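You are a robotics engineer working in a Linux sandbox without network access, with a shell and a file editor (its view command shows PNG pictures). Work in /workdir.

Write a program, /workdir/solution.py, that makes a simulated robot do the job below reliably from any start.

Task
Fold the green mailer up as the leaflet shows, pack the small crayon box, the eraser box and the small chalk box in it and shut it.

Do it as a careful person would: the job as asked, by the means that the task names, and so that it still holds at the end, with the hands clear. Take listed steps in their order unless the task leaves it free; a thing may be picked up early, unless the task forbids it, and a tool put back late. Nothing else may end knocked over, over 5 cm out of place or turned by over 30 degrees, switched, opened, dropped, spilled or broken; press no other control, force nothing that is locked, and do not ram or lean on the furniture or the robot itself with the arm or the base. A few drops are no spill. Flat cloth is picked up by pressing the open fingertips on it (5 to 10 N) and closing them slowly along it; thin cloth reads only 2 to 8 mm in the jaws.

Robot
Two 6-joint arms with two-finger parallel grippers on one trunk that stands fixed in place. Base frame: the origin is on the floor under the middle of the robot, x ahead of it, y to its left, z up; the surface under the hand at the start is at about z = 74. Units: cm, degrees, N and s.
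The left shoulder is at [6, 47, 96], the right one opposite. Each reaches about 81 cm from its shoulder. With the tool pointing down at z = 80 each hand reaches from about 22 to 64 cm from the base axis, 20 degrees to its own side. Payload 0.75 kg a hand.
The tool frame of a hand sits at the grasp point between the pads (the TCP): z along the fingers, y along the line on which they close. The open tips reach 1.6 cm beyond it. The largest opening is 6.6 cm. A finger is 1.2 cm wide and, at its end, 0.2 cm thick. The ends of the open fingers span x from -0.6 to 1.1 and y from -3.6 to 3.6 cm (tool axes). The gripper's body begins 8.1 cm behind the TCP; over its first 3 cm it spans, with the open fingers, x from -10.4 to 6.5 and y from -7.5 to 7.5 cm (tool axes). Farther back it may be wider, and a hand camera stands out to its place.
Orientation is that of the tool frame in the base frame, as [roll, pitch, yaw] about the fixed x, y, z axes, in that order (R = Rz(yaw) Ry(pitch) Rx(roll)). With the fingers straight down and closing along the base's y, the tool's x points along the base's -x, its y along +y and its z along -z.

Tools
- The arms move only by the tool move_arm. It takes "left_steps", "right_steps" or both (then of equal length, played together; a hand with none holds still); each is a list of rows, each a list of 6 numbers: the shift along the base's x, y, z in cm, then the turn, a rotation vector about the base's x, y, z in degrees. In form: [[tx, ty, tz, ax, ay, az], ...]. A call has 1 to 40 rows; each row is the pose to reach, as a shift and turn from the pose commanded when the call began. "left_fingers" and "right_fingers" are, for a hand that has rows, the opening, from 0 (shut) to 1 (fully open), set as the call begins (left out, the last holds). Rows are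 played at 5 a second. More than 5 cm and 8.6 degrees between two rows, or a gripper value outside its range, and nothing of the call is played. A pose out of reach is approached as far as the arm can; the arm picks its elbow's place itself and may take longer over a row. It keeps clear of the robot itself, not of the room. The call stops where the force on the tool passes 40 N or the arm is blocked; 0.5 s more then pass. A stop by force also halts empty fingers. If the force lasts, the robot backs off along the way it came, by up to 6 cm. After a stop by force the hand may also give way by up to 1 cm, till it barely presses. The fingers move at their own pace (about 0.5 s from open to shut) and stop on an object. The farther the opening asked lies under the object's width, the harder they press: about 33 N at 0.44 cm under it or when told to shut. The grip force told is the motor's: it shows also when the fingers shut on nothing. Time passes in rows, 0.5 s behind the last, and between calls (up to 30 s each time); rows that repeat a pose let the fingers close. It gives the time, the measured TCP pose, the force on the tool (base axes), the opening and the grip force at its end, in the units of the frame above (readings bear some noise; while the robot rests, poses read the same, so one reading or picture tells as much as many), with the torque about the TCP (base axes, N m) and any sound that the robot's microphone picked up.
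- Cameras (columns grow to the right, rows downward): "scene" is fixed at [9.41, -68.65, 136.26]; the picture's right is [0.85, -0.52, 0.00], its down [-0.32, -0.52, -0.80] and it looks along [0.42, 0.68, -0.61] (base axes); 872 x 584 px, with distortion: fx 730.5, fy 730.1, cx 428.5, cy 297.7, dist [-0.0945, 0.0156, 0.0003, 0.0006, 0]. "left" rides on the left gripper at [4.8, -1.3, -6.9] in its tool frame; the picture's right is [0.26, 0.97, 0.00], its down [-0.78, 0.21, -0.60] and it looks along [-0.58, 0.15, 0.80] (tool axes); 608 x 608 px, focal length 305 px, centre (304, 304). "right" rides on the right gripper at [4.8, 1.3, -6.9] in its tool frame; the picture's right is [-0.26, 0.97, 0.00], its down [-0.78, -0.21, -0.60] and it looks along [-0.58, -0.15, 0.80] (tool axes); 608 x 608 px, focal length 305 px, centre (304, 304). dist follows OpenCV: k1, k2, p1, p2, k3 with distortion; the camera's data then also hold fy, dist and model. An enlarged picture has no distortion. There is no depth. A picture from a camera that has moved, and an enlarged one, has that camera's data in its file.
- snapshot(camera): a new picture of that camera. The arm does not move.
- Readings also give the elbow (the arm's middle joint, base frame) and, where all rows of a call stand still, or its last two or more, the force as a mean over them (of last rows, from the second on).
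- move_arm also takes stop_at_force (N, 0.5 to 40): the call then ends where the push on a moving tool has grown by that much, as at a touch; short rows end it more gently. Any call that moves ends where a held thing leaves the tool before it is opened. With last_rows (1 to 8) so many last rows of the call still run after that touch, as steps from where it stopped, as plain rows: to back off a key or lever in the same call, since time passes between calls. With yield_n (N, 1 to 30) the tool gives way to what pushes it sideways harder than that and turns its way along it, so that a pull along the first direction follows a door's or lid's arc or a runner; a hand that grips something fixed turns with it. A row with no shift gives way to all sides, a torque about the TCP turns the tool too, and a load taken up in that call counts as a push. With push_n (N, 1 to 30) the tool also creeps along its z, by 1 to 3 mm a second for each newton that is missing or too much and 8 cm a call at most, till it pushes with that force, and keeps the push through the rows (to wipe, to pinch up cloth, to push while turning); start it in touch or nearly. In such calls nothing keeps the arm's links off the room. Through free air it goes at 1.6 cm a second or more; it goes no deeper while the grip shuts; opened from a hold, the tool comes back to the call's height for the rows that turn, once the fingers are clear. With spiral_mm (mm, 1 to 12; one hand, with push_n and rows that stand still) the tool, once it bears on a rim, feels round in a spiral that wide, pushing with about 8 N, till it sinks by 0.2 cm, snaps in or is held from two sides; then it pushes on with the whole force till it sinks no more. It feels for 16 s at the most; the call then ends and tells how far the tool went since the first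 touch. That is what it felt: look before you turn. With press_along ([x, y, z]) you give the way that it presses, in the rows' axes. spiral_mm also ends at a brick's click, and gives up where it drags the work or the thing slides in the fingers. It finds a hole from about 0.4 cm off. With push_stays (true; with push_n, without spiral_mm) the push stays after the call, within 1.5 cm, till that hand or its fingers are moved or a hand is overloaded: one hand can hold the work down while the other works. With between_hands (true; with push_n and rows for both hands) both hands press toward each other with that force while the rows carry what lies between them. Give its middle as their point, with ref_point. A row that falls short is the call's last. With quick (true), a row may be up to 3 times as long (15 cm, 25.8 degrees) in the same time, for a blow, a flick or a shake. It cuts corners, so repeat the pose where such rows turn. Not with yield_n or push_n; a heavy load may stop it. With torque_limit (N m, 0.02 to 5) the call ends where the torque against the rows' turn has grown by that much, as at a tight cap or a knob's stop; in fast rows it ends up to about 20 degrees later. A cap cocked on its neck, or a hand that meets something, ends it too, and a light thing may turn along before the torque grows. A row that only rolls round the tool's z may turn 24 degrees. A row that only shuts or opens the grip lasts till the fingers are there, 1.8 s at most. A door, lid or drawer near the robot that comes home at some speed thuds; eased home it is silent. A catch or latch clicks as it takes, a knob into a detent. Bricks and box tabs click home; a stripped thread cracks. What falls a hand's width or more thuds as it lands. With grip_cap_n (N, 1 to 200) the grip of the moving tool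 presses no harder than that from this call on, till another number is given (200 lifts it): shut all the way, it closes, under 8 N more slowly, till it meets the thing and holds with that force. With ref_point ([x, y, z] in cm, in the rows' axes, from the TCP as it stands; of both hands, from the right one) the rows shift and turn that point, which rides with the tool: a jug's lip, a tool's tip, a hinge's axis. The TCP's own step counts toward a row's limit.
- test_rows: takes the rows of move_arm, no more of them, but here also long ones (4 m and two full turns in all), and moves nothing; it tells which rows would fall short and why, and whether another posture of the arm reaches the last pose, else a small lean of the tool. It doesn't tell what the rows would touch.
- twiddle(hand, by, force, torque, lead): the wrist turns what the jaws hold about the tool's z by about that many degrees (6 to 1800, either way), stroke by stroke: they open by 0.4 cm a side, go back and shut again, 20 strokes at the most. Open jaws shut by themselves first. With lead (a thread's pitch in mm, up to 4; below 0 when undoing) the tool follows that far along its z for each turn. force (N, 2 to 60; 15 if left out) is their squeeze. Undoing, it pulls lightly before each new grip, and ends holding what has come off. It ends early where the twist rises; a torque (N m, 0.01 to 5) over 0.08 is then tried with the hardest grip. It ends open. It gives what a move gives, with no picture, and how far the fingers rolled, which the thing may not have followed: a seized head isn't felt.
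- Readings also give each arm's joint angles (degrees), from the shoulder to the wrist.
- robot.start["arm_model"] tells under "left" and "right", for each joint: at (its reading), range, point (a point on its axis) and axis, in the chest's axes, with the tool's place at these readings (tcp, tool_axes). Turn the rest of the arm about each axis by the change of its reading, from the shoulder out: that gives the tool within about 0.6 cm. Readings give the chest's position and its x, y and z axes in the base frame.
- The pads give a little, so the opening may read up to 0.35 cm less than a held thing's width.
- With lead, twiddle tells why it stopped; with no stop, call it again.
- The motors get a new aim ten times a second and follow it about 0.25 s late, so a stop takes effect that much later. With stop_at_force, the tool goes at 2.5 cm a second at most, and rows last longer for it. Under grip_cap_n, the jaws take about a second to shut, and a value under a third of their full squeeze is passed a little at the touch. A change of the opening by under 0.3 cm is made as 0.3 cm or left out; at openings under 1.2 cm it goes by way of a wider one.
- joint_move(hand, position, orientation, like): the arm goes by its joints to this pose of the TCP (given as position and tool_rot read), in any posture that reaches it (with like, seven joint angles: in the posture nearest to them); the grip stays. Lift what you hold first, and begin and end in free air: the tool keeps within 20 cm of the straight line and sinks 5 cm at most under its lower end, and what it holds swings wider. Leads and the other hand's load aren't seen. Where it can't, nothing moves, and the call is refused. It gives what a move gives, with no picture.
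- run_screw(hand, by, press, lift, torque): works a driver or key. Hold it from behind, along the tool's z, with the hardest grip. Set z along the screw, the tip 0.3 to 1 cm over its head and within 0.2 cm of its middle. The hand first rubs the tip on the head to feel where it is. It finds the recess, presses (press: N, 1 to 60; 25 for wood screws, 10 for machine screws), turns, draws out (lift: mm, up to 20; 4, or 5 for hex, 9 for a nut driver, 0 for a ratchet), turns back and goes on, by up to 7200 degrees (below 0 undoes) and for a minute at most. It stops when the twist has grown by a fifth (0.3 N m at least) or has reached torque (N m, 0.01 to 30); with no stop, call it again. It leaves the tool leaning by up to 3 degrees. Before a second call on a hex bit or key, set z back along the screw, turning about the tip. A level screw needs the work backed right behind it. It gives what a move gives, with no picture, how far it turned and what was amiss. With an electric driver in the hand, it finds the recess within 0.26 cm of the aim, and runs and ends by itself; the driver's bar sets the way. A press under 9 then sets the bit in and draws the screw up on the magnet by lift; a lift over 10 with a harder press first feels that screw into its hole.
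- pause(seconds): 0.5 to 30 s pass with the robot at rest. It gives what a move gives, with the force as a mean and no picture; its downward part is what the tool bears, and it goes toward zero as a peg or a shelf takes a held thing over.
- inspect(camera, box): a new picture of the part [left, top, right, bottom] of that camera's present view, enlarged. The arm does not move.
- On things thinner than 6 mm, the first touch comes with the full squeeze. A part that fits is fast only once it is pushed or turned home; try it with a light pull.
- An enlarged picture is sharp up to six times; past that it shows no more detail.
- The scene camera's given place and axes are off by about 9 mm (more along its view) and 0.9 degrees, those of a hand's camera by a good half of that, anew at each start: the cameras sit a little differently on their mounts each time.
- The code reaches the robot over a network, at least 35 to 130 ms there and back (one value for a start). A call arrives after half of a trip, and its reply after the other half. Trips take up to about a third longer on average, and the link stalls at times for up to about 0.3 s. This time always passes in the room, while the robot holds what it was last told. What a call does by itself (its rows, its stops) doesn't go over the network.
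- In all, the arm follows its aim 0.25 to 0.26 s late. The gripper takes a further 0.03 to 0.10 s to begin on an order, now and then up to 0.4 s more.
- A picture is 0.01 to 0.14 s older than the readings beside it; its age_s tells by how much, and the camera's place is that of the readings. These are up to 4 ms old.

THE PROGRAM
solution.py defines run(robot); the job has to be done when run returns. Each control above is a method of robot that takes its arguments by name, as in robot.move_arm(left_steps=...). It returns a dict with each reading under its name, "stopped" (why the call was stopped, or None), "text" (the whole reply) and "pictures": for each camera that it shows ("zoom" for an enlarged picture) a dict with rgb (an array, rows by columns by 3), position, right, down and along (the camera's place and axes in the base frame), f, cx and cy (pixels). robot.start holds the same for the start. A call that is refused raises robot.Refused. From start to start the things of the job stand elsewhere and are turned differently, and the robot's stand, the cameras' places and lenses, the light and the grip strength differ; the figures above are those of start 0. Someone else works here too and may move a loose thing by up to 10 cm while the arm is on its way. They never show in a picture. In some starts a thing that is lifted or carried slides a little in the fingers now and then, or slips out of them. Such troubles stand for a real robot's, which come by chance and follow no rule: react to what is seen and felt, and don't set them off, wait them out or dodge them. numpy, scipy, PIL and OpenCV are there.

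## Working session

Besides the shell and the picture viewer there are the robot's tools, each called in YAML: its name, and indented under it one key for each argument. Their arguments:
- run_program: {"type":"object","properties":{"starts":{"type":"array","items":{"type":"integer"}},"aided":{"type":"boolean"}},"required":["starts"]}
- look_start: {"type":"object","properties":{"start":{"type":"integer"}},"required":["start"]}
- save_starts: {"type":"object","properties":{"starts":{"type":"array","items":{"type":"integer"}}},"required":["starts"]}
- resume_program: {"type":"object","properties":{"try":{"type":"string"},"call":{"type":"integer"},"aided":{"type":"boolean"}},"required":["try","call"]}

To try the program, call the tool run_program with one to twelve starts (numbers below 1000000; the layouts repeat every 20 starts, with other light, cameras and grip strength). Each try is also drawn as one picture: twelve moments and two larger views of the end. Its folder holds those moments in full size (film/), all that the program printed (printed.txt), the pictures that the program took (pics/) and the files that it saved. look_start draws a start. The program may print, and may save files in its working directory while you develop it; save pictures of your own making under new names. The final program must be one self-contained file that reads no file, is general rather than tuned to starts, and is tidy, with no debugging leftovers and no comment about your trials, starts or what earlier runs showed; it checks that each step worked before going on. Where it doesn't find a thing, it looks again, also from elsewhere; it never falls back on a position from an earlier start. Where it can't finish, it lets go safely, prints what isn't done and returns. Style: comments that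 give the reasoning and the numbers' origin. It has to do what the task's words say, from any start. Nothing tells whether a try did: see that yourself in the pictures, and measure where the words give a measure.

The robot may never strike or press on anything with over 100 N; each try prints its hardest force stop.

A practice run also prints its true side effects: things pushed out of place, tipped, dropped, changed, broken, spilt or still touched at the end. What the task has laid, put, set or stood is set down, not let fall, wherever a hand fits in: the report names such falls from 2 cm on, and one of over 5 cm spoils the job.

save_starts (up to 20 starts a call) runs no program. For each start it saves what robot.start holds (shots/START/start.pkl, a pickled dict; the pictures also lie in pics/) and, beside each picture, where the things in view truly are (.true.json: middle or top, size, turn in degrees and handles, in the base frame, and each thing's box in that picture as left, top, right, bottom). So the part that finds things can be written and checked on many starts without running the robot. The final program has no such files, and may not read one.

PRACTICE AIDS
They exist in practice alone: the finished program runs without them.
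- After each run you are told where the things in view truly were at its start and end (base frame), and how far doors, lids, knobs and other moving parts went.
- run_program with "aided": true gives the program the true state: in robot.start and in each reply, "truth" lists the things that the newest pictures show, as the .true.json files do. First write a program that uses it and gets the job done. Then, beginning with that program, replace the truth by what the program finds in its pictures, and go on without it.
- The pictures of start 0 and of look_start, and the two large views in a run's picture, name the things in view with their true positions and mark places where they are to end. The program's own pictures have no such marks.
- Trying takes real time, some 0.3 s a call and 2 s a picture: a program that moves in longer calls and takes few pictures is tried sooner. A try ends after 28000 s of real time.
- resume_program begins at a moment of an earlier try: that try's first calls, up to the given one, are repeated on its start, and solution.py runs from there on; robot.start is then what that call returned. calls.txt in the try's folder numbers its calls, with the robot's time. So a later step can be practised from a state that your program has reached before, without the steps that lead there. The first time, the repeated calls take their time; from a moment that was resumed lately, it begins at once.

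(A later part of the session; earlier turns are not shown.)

```bash
cd /workdir; ls; ls src dev; wc -l src/*.py dev/*.py; cat solution.py
```

```text
dev
pics
runs
shots
solution.py
src
start0
tab.py
tab2.py
dev:
__pycache__
cal1.py
cal2.py
cal_005_start17.pkl
cal_005_start2.pkl
col.py
dv.py
ex.py
fing.py
fing2.py
fit.py
kin.py
lag.py
lg
lib0.py
model.py
mont.py
py
rect.py
rect2.py
shape.py
t_find.py
top.py
top2.py
vw.py

src:
__pycache__
a_geometry.py
b_mailer.py
c_vision.py
d_hands.py
e_rig.py
f_survey.py
g_work.py
  138 src/a_geometry.py
  100 src/b_mailer.py
  227 src/c_vision.py
  125 src/d_hands.py
   82 src/e_rig.py
   67 src/f_survey.py
   40 src/g_work.py
   19 dev/cal1.py
   33 dev/cal2.py
   11 dev/col.py
   41 dev/dv.py
   24 dev/ex.py
   36 dev/fing.py
   21 dev/fing2.py
   60 dev/fit.py
   31 dev/kin.py
   23 dev/lag.py
   40 dev/lib0.py
   77 dev/model.py
   16 dev/mont.py
   22 dev/rect.py
   36 dev/rect2.py
   78 dev/shape.py
   13 dev/t_find.py
   14 dev/top.py
   27 dev/top2.py
   16 dev/vw.py
 1417 total
import sys; sys.path.insert(0,'/workdir/dev')
from ex import *
def run(robot):
    rig=begin(robot,'025',61)
    A=lambda: ang('front wall'); G=lambda: f'a={A()} g={Dev.last["right_gripper_force"]}'
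    def pinch(a,w,dep,x=4):
        S=swung('front',a); R=rx(2)@CAM_RIGHT
        inner=vec(x,-10.84-0.3+6.6,CARD/2)
        P=finger_at(inner,R,w,(0,1,0))
        pivot=Pose(inner); T=pivot@Pose((0,0,0),S.R)@pivot.inv()
        return (T@P).shifted(0,0,-dep)
    dep=0.9
    rig.go({'right':pinch(0,6.6,-0.6)},free=True)
    rig.go({'right':pinch(0,6.6,dep)},step=1)
    for cap,top,hold,back in ((7,10,8,3),(7,20,10,6)):
        rig.go({'right':pinch(0,6.25,dep)},fingers={'right':0},grip_cap_n=cap,rest=5); rep(rig,'shut '+G(),['right'])
        w=rig.hands['right'].opening
        rig.go({'right':pinch(top,w,dep)}); log(G(),rig.hands['right'].opening)
        rig.call('pause',seconds=hold); log(G())
        rig.go({'right':pinch(back,w,dep)}); log(G(),rig.hands['right'].opening)
        rig.go({'right':pinch(0,6.6,dep)},fingers={'right':6.6},rest=2); rep(rig,'open '+G(),['right'])
    for w in (5.9,5.6,5.3,5.0,4.5,4,3,2,1.2,0):
        rig.go({'right':pinch(3,w,dep)},fingers={'right':w},grip_cap_n=200,rest=1); rep(rig,f'{w} '+G(),['right'])
    zoom(rig)
    def fork(a,r=3.5,up=0): 
        return Pose((0,0,0))@swung('front',a)@Pose((4,-5.15-r,0),rx(90)@CAM_RIGHT)
    rig.go({'right':fork(90,0.5)},fingers={'right':1.5},rest=1); rep(rig,'loose '+G(),['right'])
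    rig.go({'right':fork(90,2.5)}); rig.go({'right':fork(90,2.5)},fingers={'right':0},rest=3); rep(rig,'grip '+G(),['right'])
    for a in (110,130,142):
        rig.go({'right':fork(a,2.5)}); rep(rig,f'{a} '+G(),['right'])
    zoom(rig)
```

```bash
cd /workdir; cat src/a_geometry.py src/b_mailer.py
```

```text
import cv2
import numpy as np
from scipy.ndimage import map_coordinates
from scipy.optimize import least_squares

# ----------------------------------------------------------------------------------------------
# Poses (cm, degrees) and the arms' kinematics
# ----------------------------------------------------------------------------------------------

TABLE = 74.0
SIDE = {"left": 1, "right": -1}
OTHER = {"left": "right", "right": "left"}
FULL_OPENING = 6.6


def vec(*x):
    return np.array(x, float)


def unit(v):
    v = np.asarray(v, float)
    return v / (np.linalg.norm(v) + 1e-12)


def rot(v):
    return cv2.Rodrigues(np.radians(np.asarray(v, float)))[0]


def rotvec(R):
    """Rotation vector in degrees (OpenCV's own rounds small turns to nothing)."""
    v = vec(R[2, 1] - R[1, 2], R[0, 2] - R[2, 0], R[1, 0] - R[0, 1]) / 2
    s, c = np.linalg.norm(v), (np.trace(R) - 1) / 2
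    if c < -0.99:
        return np.degrees(cv2.Rodrigues(R)[0].ravel())
    return np.degrees(v * (np.arctan2(s, c) / s if s > 1e-9 else 1.0))


def rx(a):
    return rot([a, 0, 0])


def ry(a):
    return rot([0, a, 0])


def rz(a):
    return rot([0, 0, a])


def wrap(a):
    return (a + 180) % 360 - 180


def sin(a):
    return np.sin(np.radians(a))


def cos(a):
    return np.cos(np.radians(a))


class Pose:
    """A place p and axes R; `a @ b` chains poses, `a(points)` carries points over."""

    def __init__(self, p=(0, 0, 0), R=None):
        self.p = np.array(p, float)
        self.R = np.eye(3) if R is None else R

    def __matmul__(self, other):
        return Pose(self.p + self.R @ other.p, self.R @ other.R)

    def __call__(self, points):
        return np.asarray(points, float) @ self.R.T + self.p

    def inv(self):
        return Pose(-self.R.T @ self.p, self.R.T)

    def shifted(self, *d):
        return Pose(self.p + np.ravel(d), self.R)

    def toward(self, other, t):
        return Pose(self.p + t * (other.p - self.p), rot(t * rotvec(other.R @ self.R.T)) @ self.R)

    def gap(self, other):
        return np.linalg.norm(other.p - self.p), np.linalg.norm(rotvec(other.R @ self.R.T))

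    @property
    def yaw(self):
        return np.degrees(np.arctan2(self.R[1, 0], self.R[0, 0]))


def nudge(x):
    return Pose(x[:3], rot(x[3:6]))


DOWN = np.diag([-1.0, 1.0, -1.0])

# Link lengths and joint ranges are those of robot.start["arm_model"]: the upper arm goes 30 cm up
# and 6 cm ahead, the forearm is 30 cm long, the TCP lies 20 cm beyond the wrist.
UPPER_ARM = vec(6, 0, 30)
FOREARM, HAND = 30.0, 20.0
TOOL_AXES = ry(90)


def shoulder(side):
    return vec(6, 47 * SIDE[side], 96)


def forward(side, q):
    """TCP pose for the six joint angles; the left arm's yaw and roll joints are mirrored."""
    m = -SIDE[side]
    R = rz(m * q[0]) @ ry(q[1])
    p = shoulder(side) + R @ UPPER_ARM
    R = R @ ry(q[2] - 90) @ rx(m * q[3])
    p = p + R[:, 0] * FOREARM
    R = R @ ry(q[4]) @ rx(m * q[5])
    return Pose(p + R[:, 0] * HAND, R @ TOOL_AXES)


def wrist_distance(side, pose):
    return np.linalg.norm(pose.p - HAND * pose.R[:, 2] - shoulder(side))


def inverse(side, pose):
    """Joint angles for a TCP pose, elbow up and wrist bent downward; stretched if out of reach."""
    m = -SIDE[side]
    w = pose.p - HAND * pose.R[:, 2] - shoulder(side)
    a, d = np.linalg.norm(UPPER_ARM), np.linalg.norm(w)
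    crank = np.degrees(np.arctan2(UPPER_ARM[0], UPPER_ARM[2]))
    at_shoulder = np.degrees(np.arccos(np.clip((a * a + d * d - FOREARM ** 2) / (2 * a * d), -1, 1)))
    at_elbow = np.degrees(np.arccos(np.clip((a * a + FOREARM ** 2 - d * d) / (2 * a * FOREARM), -1, 1)))
    q0 = np.degrees(np.arctan2(w[1], w[0]))
    q1 = 90 - np.degrees(np.arctan2(w[2], np.hypot(w[0], w[1]))) - at_shoulder - crank
    q2 = 180 - at_elbow + crank
    W = (rz(q0) @ ry(q1 + q2 - 90)).T @ pose.R @ TOOL_AXES.T
    q3, q4, q5 = np.degrees([np.arctan2(W[1, 0], -W[2, 0]), np.arccos(np.clip(W[0, 0], -1, 1)),
                             np.arctan2(W[0, 1], W[0, 2])])
    return vec(m * q0, q1, q2, m * q3, q4, m * q5)
from a_geometry import *

# ----------------------------------------------------------------------------------------------
# The mailer: rigid panels on creases
# ----------------------------------------------------------------------------------------------
# The die cut was measured on rectified pictures of the flat blank. Mailer axes: origin in the
# middle of the bottom, x to the right, y toward the lid, z up. L and R are the sides x < 0, x > 0.

CARD = 0.28


def die_cut():
    panels = {}

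    def add(name, parent, pivot, axis, outline):
        a = np.array(outline, float)
        if np.sum(a[:, 0] * np.roll(a[:, 1], -1) - a[:, 1] * np.roll(a[:, 0], -1)) < 0:
            a = a[::-1]
        panels[name] = dict(parent=parent, pivot=vec(*pivot, 0), axis=vec(*axis, 0), outline=a)

    def both(half):
        return half + [(-x, y) for x, y in half[::-1] if x]

    add("bottom", None, (0, 0), (1, 0), both([(9.3, -5.15), (9.3, 5.15)]))
    add("front", "bottom", (0, -5.15), (-1, 0),
        both([(0, -9.78), (0.6, -9.93), (1.0, -10.35), (1.12, -10.84), (9.0, -10.84), (9.0, -5.15)]))
    add("back", "bottom", (0, 5.15), (1, 0), both([(9.0, 5.15), (9.0, 10.96)]))
    add("lid", "back", (0, 10.96), (1, 0), both([(8.26, 10.96), (8.26, 20.93)]))
    add("tuck", "lid", (0, 20.93), (1, 0),
        both([(7.78, 20.93), (7.78, 23.9), (7.62, 24.7), (7.2, 25.38), (6.48, 25.9), (5.65, 26.07)]))
    ear = [(9.0, 5.47), (13.33, 5.47), (13.73, 5.9), (13.73, 9.08), (11.27, 10.52), (9.0, 10.66)]
    wing = [(8.26, 11.24), (9.0, 11.33), (9.82, 11.67), (10.56, 12.18), (11.51, 13.11), (12.56, 14.51),
            (13.14, 15.47), (13.14, 18.5), (8.26, 20.25)]
    for end, s in (("L", -1), ("R", 1)):
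        for name, parent, outline in (
                ("earF", "front", [(x, -y) for x, y in ear]),
                ("earB", "back", ear),
                ("outer", "bottom", [(9.3, -5.15), (10, -5.27), (15.14, -5.27), (15.14, 5.27), (10, 5.27), (9.3, 5.15)]),
                ("top", "outer" + end, [(15.14, -4.85), (15.81, -4.83), (15.81, 4.83), (15.14, 4.85)]),
                ("inner", "top" + end, [(15.81, -4.83), (21.35, -4.54), (21.35, 4.54), (15.81, 4.83)]),
                ("wing", "lid", wing)):
            add(name + end, parent, (s * outline[0][0], 0), (0, -s), [(s * x, y) for x, y in outline])
    return panels


PANELS = die_cut()
NAMES = list(PANELS)


def folded(angles):
    """For each panel, the pose that takes its flat coordinates to the mailer's at these crease angles."""
    poses = {}
    for name, panel in PANELS.items():
        R = rot(panel["axis"] * angles.get(name, 0.0))
        turn = Pose(panel["pivot"] - R @ panel["pivot"], R)
        poses[name] = poses[panel["parent"]] @ turn if panel["parent"] else turn
    return poses


def within(outline, xy):
    x, y = xy[:, :1], xy[:, 1:2]
    a, b = outline, np.roll(outline, -1, 0)
    crossing = (b[:, 0] - a[:, 0]) * (y - a[:, 1]) / (b[:, 1] - a[:, 1] + 1e-12) + a[:, 0]
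    return (((a[:, 1] > y) != (b[:, 1] > y)) & (x < crossing)).sum(1) % 2 == 1


def ray_hits(poses, eye, rays):
    """How far along each ray (1 = its end) each panel is met; inf where it is missed."""
    hits = np.full((len(rays), len(NAMES)), np.inf)
    for i, name in enumerate(NAMES):
        o, d = poses[name].inv()(eye), rays @ poses[name].R
        s = -o[2] / np.where(np.abs(d[:, 2]) < 1e-9, 1e-9, d[:, 2])
        met = (s > 0) & within(PANELS[name]["outline"], o[:2] + s[:, None] * d[:, :2])
        hits[met, i] = s[met]
    return hits


def edge_samples(step):
    """Rows of (panel number, x, y, direction) along all panel edges."""
    rows = []
    for i, name in enumerate(NAMES):
        a = PANELS[name]["outline"]
        for p, q in zip(a, np.roll(a, -1, 0)):
            n = int(round(np.linalg.norm(q - p) / step))
            rows += [[i, *(p + (q - p) * (k + 0.5) / n), *unit(q - p)] for k in range(n)]
    return np.array(rows)


def carried_by():
    """[i, j] is true where crease j moves panel i."""
    table = np.zeros((len(NAMES), len(NAMES)), bool)
    for i, name in enumerate(NAMES):
        while PANELS[name]["parent"]:
            table[i, NAMES.index(name)] = True
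            name = PANELS[name]["parent"]
    return table


EDGES = edge_samples(0.4)
CARRIED = carried_by()
```

```bash
cd /workdir; cat src/c_vision.py
```

```text
from b_mailer import *

# ----------------------------------------------------------------------------------------------
# Pictures
# ----------------------------------------------------------------------------------------------


class View:
    """A picture with its camera's pose (x right, y down, z ahead)."""

    def __init__(self, picture):
        u, _, v = np.linalg.svd(np.array([picture["right"], picture["down"], picture["along"]], float).T)
        self.pose = Pose(picture["position"], u @ v)
        self.f = vec(picture["f"], picture.get("fy", picture["f"]))
        self.centre = vec(picture["cx"], picture["cy"]) - 0.5
        self.dist = picture.get("dist")
        self.rgb = np.asarray(picture["rgb"])
        # The log ratio of green to the larger other colour is about 0.4 on the card and about 0 on
        # the table in any light; the 12 grey levels keep the grain of dark parts out of it.
        soft = cv2.GaussianBlur(self.rgb.astype(np.float32), (0, 0), 0.7)
        self.green = np.log((soft[..., 1] + 12) / (np.maximum(soft[..., 0], soft[..., 2]) + 12))
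        self.bright = soft.max(2)
        self.not_green = self.rgb[..., ::2].mean(2, dtype=np.float32)

    def depth(self, points):
        return (points - self.pose.p) @ self.pose.R[:, 2]

    def project(self, points):
        d = (points - self.pose.p) @ self.pose.R
        xy = d[..., :2] / np.maximum(d[..., 2:], 1e-3)
        if self.dist is not None:
            r2 = np.minimum(np.sum(xy * xy, -1, keepdims=True), 1.5)
            xy = xy * (1 + self.dist[0] * r2 + self.dist[1] * r2 * r2)
        return xy * self.f + self.centre

    def shows(self, points, rim=4):
        uv = self.project(points)
        size = vec(*self.rgb.shape[1::-1])
        return (self.depth(points) > 2) & np.all((uv > rim) & (uv < size - 1 - rim), -1)


def sample(image, uv, outside=0.0):
    return map_coordinates(image, [uv[..., 1], uv[..., 0]], order=1, cval=outside)


def sharpest_rise(image, uv, normal, offset):
    """Sub-pixel place of the rise in `image` within 2.5 px of the offset along the normal."""
    e = np.arange(-2.5, 2.6, 0.5)
    profile = sample(image, uv[:, None] + (offset[:, None] + e)[..., None] * normal[:, None])
    rise = np.maximum(np.diff(profile, axis=1), 0) ** 2 + 1e-6
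    return offset + rise @ (e[1:] - 0.25) / rise.sum(1)


def contour(view, poses):
    """Points on the panels' edges as the view sees them: panel, place, pixel, outward normal in the
    picture, and how far along the ray just outside of the edge another panel lies (1 = at the edge)."""
    panel = EDGES[:, 0].astype(int)
    R = np.array([poses[n].R for n in NAMES])[panel]
    P = np.einsum("nij,nj->ni", R[:, :, :2], EDGES[:, 1:3]) + np.array([poses[n].p for n in NAMES])[panel]
    along = np.einsum("nij,nj->ni", R[:, :, :2], EDGES[:, 3:5])
    out = np.cross(along, P - view.pose.p)
    out *= (np.sign(np.sum(out * np.cross(along, R[:, :, 2]), 1)) / np.linalg.norm(out, axis=1))[:, None]
    P = P + R[:, :, 2] * (CARD / 2 * np.sign(np.sum(out * R[:, :, 2], 1)))[:, None]
    seen = view.shows(P)
    panel, P, along, out = panel[seen], P[seen], along[seen], out[seen]
    uv = view.project(P)
    normal = (view.project(P + 0.01 * along) - uv)[:, ::-1] * [1, -1]
    outward = np.sign(np.sum(normal * (view.project(P + 0.01 * out) - uv), 1))
    normal *= (outward / (np.linalg.norm(normal, axis=1) + 1e-12))[:, None]
    hits = ray_hits(poses, view.pose.p, P + 0.3 * out - view.pose.p)
    hits[np.arange(len(P)), panel] = np.inf
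    return panel, P, uv, normal, hits.min(1, initial=np.inf)


def seek_outline(view, uv, normal, reach):
    """Offsets along the normals to where green gives way to something lit that is not green.
    Dark things don't count: they may be a finger in front of the card."""
    step = 0.5 if reach < 8 else 1.0
    s = np.arange(-reach - 4, reach + 4.01, step)
    k = int(3 / step)
    line = uv[:, None] + s[None, :, None] * normal[:, None]
    green, bright = sample(view.green, line), sample(view.bright, line)
    card = np.cumsum(np.clip((green - 0.1) / 0.15, 0, 1), 1)
    behind = np.cumsum(np.clip((0.25 - green) / 0.15, 0, 1) * np.clip((bright - 45) / 25, 0, 1), 1)
    j = np.arange(k, len(s) - k - 1)
    score = np.minimum(card[:, j] - card[:, j - k], behind[:, j + k] - behind[:, j]) / k
    best = np.argmax(score - 0.3 * np.abs(s[j]) / reach, 1)
    found = score[np.arange(len(uv)), best] > 0.6
    return sharpest_rise(view.not_green, uv, normal, s[j][best] + step / 2), found


class Fit:
    """Draws the model onto the green outline in some views, by Gauss-Newton steps with a narrowing search.
    Unknown are the mailer's pose, a correction of each camera and the named creases; the `doubt`s
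    are their standard deviations beforehand (cm, degrees)."""

    def __init__(self, views, pose, angles, doubt, camera_doubt, crease_doubt=None, reaches=(24, 16, 10, 6, 4, 3)):
        self.views, self.pose, self.angles = views, pose, dict(angles)
        self.creases = list(crease_doubt or {})
        spread = np.r_[doubt, np.tile(np.repeat(camera_doubt, 3), len(views)), [crease_doubt[n] for n in self.creases]]
        prior = np.diag(1 / spread ** 2)
        x = np.zeros(len(spread))
        for reach in reaches:
            J, r, self.panel, self.expected = self.measure(reach)
            scale = max(0.7, reach / 5)
            dx = np.zeros(len(x))
            for widen in (3, 2, 1, 1, 1):
                # Neighbouring edge points share their errors, so each counts as twice as noisy.
                w = 1 / (1 + ((r - J @ dx) / (scale * widen)) ** 2) / (2 * scale) ** 2
                information = (J * w[:, None]).T @ J + prior
                dx = np.linalg.solve(information, J.T @ (w * r) - prior @ x)
            x += dx
            self.apply(dx)
        self.covariance = np.linalg.inv(information)
        self.panel = self.panel[np.abs(r - J @ dx) < 1.5]
        self.support = len(self.panel)
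        sd = np.sqrt(np.diag(self.covariance))
        self.pose_sd = sd[:6]
        self.crease_sd = dict(zip(self.creases, sd[len(sd) - len(self.creases):]))

    def measure(self, reach):
        poses = {n: self.pose @ p for n, p in folded(self.angles).items()}
        first_crease = 6 + 6 * len(self.views)
        rows, offsets, panels, expected = [], [], [], 0
        for k, view in enumerate(self.views):
            panel, P, uv, normal, behind = contour(view, poses)
            offset, found = seek_outline(view, uv, normal, reach)
            use = found & np.isinf(behind)
            expected += np.isinf(behind).sum()
            panel, P, uv, normal = panel[use], P[use], uv[use], normal[use]
            G = np.stack([np.sum((view.project(P + 0.01 * e) - uv) * normal, 1) / 0.01 for e in np.eye(3)], 1)
            J = np.zeros((len(P), first_crease + len(self.creases)))
            J[:, :6] = np.c_[G, np.radians(np.cross(P - self.pose.p, G))]
            J[:, 6 + 6 * k:12 + 6 * k] = -np.c_[G, np.radians(np.cross(P - view.pose.p, G))]
            for i, name in enumerate(self.creases):
                swing = np.cross(poses[name].R @ PANELS[name]["axis"], P - poses[name](PANELS[name]["pivot"]))
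                J[:, first_crease + i] = CARRIED[panel, NAMES.index(name)] * np.radians(np.sum(swing * G, 1))
            rows.append(J)
            offsets.append(offset[use])
            panels.append(panel)
        return np.vstack(rows), np.concatenate(offsets), np.concatenate(panels), expected

    def apply(self, dx):
        def moved(pose, d):
            return Pose(pose.p + d[:3], rot(d[3:6]) @ pose.R)

        self.pose = moved(self.pose, dx)
        for k, view in enumerate(self.views):
            view.pose = moved(view.pose, dx[6 + 6 * k:])
        for name, d in zip(self.creases, dx[6 + 6 * len(self.views):]):
            self.angles[name] = self.angles.get(name, 0.0) + d


def on_table(x, y, yaw):
    return Pose((x, y, TABLE + CARD / 2), rz(yaw))


def find_blank(views):
    """Coarse pose of the flat blank and the share of it that was seen: the green of the views, laid on
    a 0.5 cm map of the table, is matched with the die cut at every 4 degrees."""
    cell, x0, y0, half = 0.5, -15.0, -85.0, 56
    Y, X = np.meshgrid(np.arange(y0, 75, cell), np.arange(x0, 100, cell))
    P = np.stack([X, Y, np.full_like(X, TABLE + CARD)], -1)
    vote, seen = np.zeros(X.shape), np.zeros(X.shape)
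    for view in views:
        uv, shown = view.project(P), view.shows(P)
        card = shown & (sample(view.green, uv) > 0.22)
        bare = shown & ~card & (sample(view.bright, uv) > 70)
        vote += 1.0 * card - 1.0 * bare
        seen += card
    vote = np.clip(vote, -1, 1).astype(np.float32)
    best = (-np.inf,)
    for yaw in range(-180, 180, 4):
        shape = np.zeros((2 * half + 1, 2 * half + 1), np.uint8)
        for panel in PANELS.values():
            corners = (panel["outline"] @ rz(yaw)[:2, :2].T / cell + half)[:, ::-1]
            cv2.fillPoly(shape, [np.round(corners * 16).astype(np.int32)], 1, shift=4)
        rim = cv2.dilate(shape, np.ones((9, 9), np.uint8)) - shape
        _, score, _, (j, i) = cv2.minMaxLoc(cv2.matchTemplate(vote, shape - np.float32(0.5) * rim, cv2.TM_CCORR))
        if score > best[0]:
            share = np.mean(seen[i:i + len(shape), j:j + len(shape)][shape > 0] > 0)
            best = (score, on_table(x0 + (i + half) * cell, y0 + (j + half) * cell, yaw), share)
    return best[1:]


def find_fingertips(views, tip, opening):
    """Corrects `tip`, the fingertips' pose in a hand camera's frame, on the open fingers' outline.
    The fingers are what stays dark in all views while the room behind them changes."""
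    view = views[0]
    image = np.max([v.bright for v in views], 0)
    table = np.median(image[:200])
    t = np.linspace(0.15, 0.9, 14)[:, None]
    points, along, middle = [], [], []
    for s in (-1, 1):
        # Outline edges of a finger, triangulated from pictures at several openings: the 1 cm wide
        # end, and the first 2 cm of the inner far edge and of the outer near edge.
        for a, b in (((0.5, 0, 0), (-0.5, 0, 0)), ((-0.5, 0, 0), (-1.28, 0.21, -2)), ((0.46, 0.09, 0), (0.83, 0.94, -2))):
            a, b = ((vec(*c) + [0, opening / 2, 0]) * [1, s, 1] for c in (a, b))
            points.append(a + t * (b - a))
            along.append(np.tile(unit(b - a), (len(t), 1)))
            middle.append(np.tile(vec(0, s * (opening / 2 + 0.3), -1.2), (len(t), 1)))
    points, along, middle = np.vstack(points), np.vstack(along), np.vstack(middle)

    def pixels(pose, P):
        d = pose(P)
        return d[:, :2] / d[:, 2:] * view.f + view.centre

    x = np.zeros(6)
    for reach in (18, 12, 8, 5, 3):
        pose = tip @ nudge(x)
        uv = pixels(pose, points)
        normal = (pixels(pose, points + 0.01 * along) - uv)[:, ::-1] * [1, -1]
        normal *= (np.sign(np.sum(normal * (uv - pixels(pose, middle)), 1)) / np.linalg.norm(normal, axis=1))[:, None]
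        s = np.arange(-reach - 3, reach + 3.1)
        lit = np.clip((sample(image, uv[:, None] + s[None, :, None] * normal[:, None]) / table - 0.4) / 0.3, 0, 1)
        rise = lit[:, 4:] - lit[:, :-4]
        best = np.argmax(rise - 0.3 * np.abs(s[2:-2]) / reach, 1)
        found = rise[np.arange(len(uv)), best] > 0.5
        edge = uv + sharpest_rise(image, uv, normal, s[2:-2][best])[:, None] * normal

        def misfit(x):
            off = np.sum((pixels(tip @ nudge(x), points) - edge) * normal, 1)[found]
            return np.r_[off / max(1.0, reach / 5), x[:3] / 1.0, x[3:] / 0.4]

        result = least_squares(misfit, x, loss="soft_l1")
        x = result.x
    return tip @ nudge(x), np.sum(np.abs(result.fun[:-6]) < 1.5) / len(points)
```

```bash
cd /workdir; cat src/d_hands.py src/e_rig.py
```

```text
from c_vision import *

# ----------------------------------------------------------------------------------------------
# The hands: where they truly are, and how to get them where they should be
# ----------------------------------------------------------------------------------------------
# All planning is done for the "tip" pose: the tool's axes, with the origin in the middle between
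# the very ends of the fingers.

NOMINAL_TIP = Pose((0.35, 0, 1.7))

# Standard deviations of what differs anew at each start: joint zeros (degrees), the arm's foot and
# the camera's mount (cm, degrees).
ERROR_SPREAD = np.r_[[1.0, 1.0, 1.0, 2.5, 2.5, 3.0], [0.6] * 3, [0.4] * 3, [0.6] * 3, [0.6] * 3]


def give(side, q):
    """How far each joint sags under the arm's weight, and how far friction makes it trail its command
    (degrees; fitted to commands and readings). The shoulder's grow with the arm's overhang."""
    overhang = np.linalg.norm((forward(side, q)((0, 0, -11)) - shoulder(side))[:2]) / 50
    return vec(0, 1.4 * overhang, 0.41, 0, 0, 0), vec(0.34, 0.06 + 0.7 * overhang, 0.46, 0.13, 0.1, 0.32)


class Hand:
    """Commands lead the joints by what they sag and trail. The commanded pose, which the robot doesn't
    tell, and a factor on the friction are learnt from the readings."""

    def __init__(self, side, reply):
        self.side = side
        self.errors = np.zeros(len(ERROR_SPREAD))
        self.take(reply)
        self.mount = self.reading.inv() @ View(reply["pictures"][side]).pose
        self.tip_in_camera = self.mount.inv() @ NOMINAL_TIP
        self.friction = 1.0
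        self.doubt = np.diag([0] * 6 + [0.2]) ** 2
        self.halted()

    def take(self, reply):
        roll, pitch, yaw = reply[self.side + "_tool_rot"]
        self.reading = Pose(reply[self.side + "_position"], rz(yaw) @ ry(pitch) @ rx(roll))
        self.joints = inverse(self.side, self.reading)
        self.opening = reply[self.side + "_grip_width"]
        self.force = vec(*reply.get(self.side + "_mean force", reply[self.side + "_force"]))

    def foot(self, errors):
        at = Pose(shoulder(self.side))
        return at @ nudge(errors[6:12]) @ at.inv()

    def camera_at(self, joints, errors=None):
        e = self.errors if errors is None else errors
        return self.foot(e) @ forward(self.side, joints + e[:6]) @ self.mount @ nudge(e[12:])

    @property
    def tip(self):
        return self.camera_at(self.joints) @ self.tip_in_camera

    def tool_for(self, tip):
        return self.foot(self.errors).inv() @ tip @ (self.mount @ nudge(self.errors[12:]) @ self.tip_in_camera).inv()

    def joints_for(self, tip):
        return inverse(self.side, self.tool_for(tip)) - self.errors[:6]

    def reaches(self, tip):
        """Short of the stretched elbow (60.6 cm), of the straight wrist and of the rolls' stops."""
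        q = self.joints_for(tip)
        return wrist_distance(self.side, self.tool_for(tip)) < 59 and 12 < q[4] < 122 and max(abs(q[3]), abs(q[5])) < 170

    def rows(self, tips):
        """The rows of a call that takes the tip through `tips`, which count as commanded from now on."""
        before, first, rows = self.joints_for(self.aim), self.command, []
        for tip in tips:
            q = self.joints_for(tip)
            sag, play = give(self.side, q)
            self.lead = np.clip(self.lead + (q - before) / 0.08, -1, 1)
            self.command = forward(self.side, q - sag + self.lead * play * self.friction)
            rows.append([*map(float, self.command.p - first.p), *map(float, rotvec(self.command.R @ first.R.T))])
            before = q
        way = vec(1, 0.3) @ self.aim.gap(tips[-1])
        self.doubt += np.diag(vec(1, 1, 1.5, 2, 2, 2, 0.2) * (0.025 + 0.002 * way)) ** 2
        self.aim = tips[-1]
        return rows

    def learn(self):
        """At rest in free air: a Kalman step on how far the reading is from the expected one."""
        def apart(a, b):
            return np.r_[a.p - b.p, rotvec(b.R.T @ a.R)]

        q = self.joints_for(self.aim)
        sag, play = give(self.side, q)
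        expected = forward(self.side, q)
        H = np.c_[np.eye(6), apart(forward(self.side, q - np.trunc(self.lead) * play), expected)]
        gain = self.doubt @ H.T @ np.linalg.inv(H @ self.doubt @ H.T + np.diag([0.07] * 3 + [0.25] * 3) ** 2)
        x = gain @ apart(self.reading, expected)
        self.doubt -= gain @ H @ self.doubt
        self.command = Pose(self.command.p + x[:3], self.command.R @ rot(x[3:6]))
        self.friction = np.clip(self.friction + x[6], 0.5, 1.6)
        self.aim = self.tip

    def halted(self):
        """After a stop the command is anchored anew, about where the hand has got to."""
        self.command, self.aim, self.lead = self.reading, self.tip, np.zeros(6)
        self.doubt += np.diag([0.7] * 3 + [1.0] * 3 + [0]) ** 2


def calibrate(hands, sightings, blank):
    """Least squares for both arms' errors and the blank's pose. A sighting is (side, joint readings,
    the camera's pose over the blank as the picture gives it, weights of that pose)."""
    n = len(ERROR_SPREAD)
    sides = list(hands)

    def split(x):
        return {s: x[3 + i * n:3 + (i + 1) * n] for i, s in enumerate(sides)}

    def misfit(x):
        errors, over = split(x), on_table(*x[:3]).inv()
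        out = [e / ERROR_SPREAD for e in errors.values()]
        for side, joints, seen, weights in sightings:
            camera = over @ hands[side].camera_at(joints, errors[side])
            out.append(weights @ np.r_[camera.p - seen.p, rotvec(camera.R @ seen.R.T)])
        return np.concatenate(out)

    start = np.r_[blank.p[:2], blank.yaw, np.concatenate([hands[s].errors for s in sides])]
    result = least_squares(misfit, start, loss="soft_l1", f_scale=2.0, max_nfev=25)
    for side, errors in split(result.x).items():
        hands[side].errors = errors
    return on_table(*result.x[:3]), result.fun[2 * n:].reshape(-1, 6)
from d_hands import *

# ----------------------------------------------------------------------------------------------
# Moving and looking
# ----------------------------------------------------------------------------------------------


class Trouble(Exception):
    """A step did not work."""


def attitude(along, camera_side):
    """Tool axes with the fingers pointing `along` and the hand's camera toward `camera_side`."""
    z = unit(along)
    x = unit(np.asarray(camera_side, float) - z * (z @ np.asarray(camera_side, float)))
    return np.c_[x, np.cross(z, x), z]


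def strides(length, step, first, last):
    """Shares of a leg done after each row. A path ends slowly, or the joints would coast on."""
    for n in range(1, 1000):
        k = np.arange(n)
        d = np.min([np.full(n, step), 1.2 + 1.2 * k if first else k + step, 0.35 + 0.7 * k[::-1] if last else k + step], 0)
        if d.sum() >= length:
            return np.cumsum(d) / d.sum()


class Rig:
    def __init__(self, robot):
        self.robot = robot
        self.hands = {side: Hand(side, robot.start) for side in SIDE}

    def call(self, name, **arguments):
        reply = getattr(self.robot, name)(**arguments)
        if "left_position" in reply:
            for hand in self.hands.values():
                hand.take(reply)
        return reply

    def move(self, paths, fingers=None, step=4.0, free=False, rest=0, **options):
        """Takes the hands' tips through their waypoints ({side: [poses]}, equally many) at `step` cm a
        row, then lets `rest` rows pass. `free` says that they end touching nothing. False if stopped."""
        self.robot.save()
        paths = {s: [self.hands[s].aim] + (p if isinstance(p, list) else [p]) for s, p in paths.items()}
        tips = {s: [] for s in paths}
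        legs = len(next(iter(paths.values()))) - 1
        for k in range(legs):
            # A row may go 5 cm or turn 8.6 degrees.
            length = np.max([p[k].gap(p[k + 1]) * vec(1, 5 / 8.6) for p in paths.values()])
            for s, p in paths.items():
                tips[s] += [p[k].toward(p[k + 1], t) for t in strides(length, step, k == 0, k == legs - 1)]
        tips = {s: t + t[-1:] * rest for s, t in tips.items()}
        grips = {s + "_fingers": float(np.clip(w / FULL_OPENING, 0, 1)) for s, w in (fingers or {}).items()}
        for i in range(0, len(next(iter(tips.values()))), 40):
            rows = {s + "_steps": self.hands[s].rows(t[i:i + 40]) for s, t in tips.items()}
            reply = self.call("move_arm", **rows, **grips, **options)
            if reply["stopped"] or "out of reach" in reply["text"]:
                for s in paths:
                    self.hands[s].halted()
                return False
        for s in paths if free is True else free or ():
            self.hands[s].learn()
        return True

    def settle(self, goals, within=0.08, **options):
        """Moves in free air, and corrects till the readings put each tip that near its goal."""
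        for _ in range(4):
            if not self.move(goals, free=True, **options):
                return False
            goals = {s: p[-1] if isinstance(p, list) else p for s, p in goals.items()}
            goals = {s: p for s, p in goals.items() if self.hands[s].tip.gap(p)[0] > within}
            options = {}
            if not goals:
                break
        return True

    def view(self, camera):
        view = View(self.call("snapshot", camera=camera)["pictures"][camera])
        if camera in self.hands:
            hand = self.hands[camera]
            view.pose = hand.camera_at(hand.joints)
        return view
```

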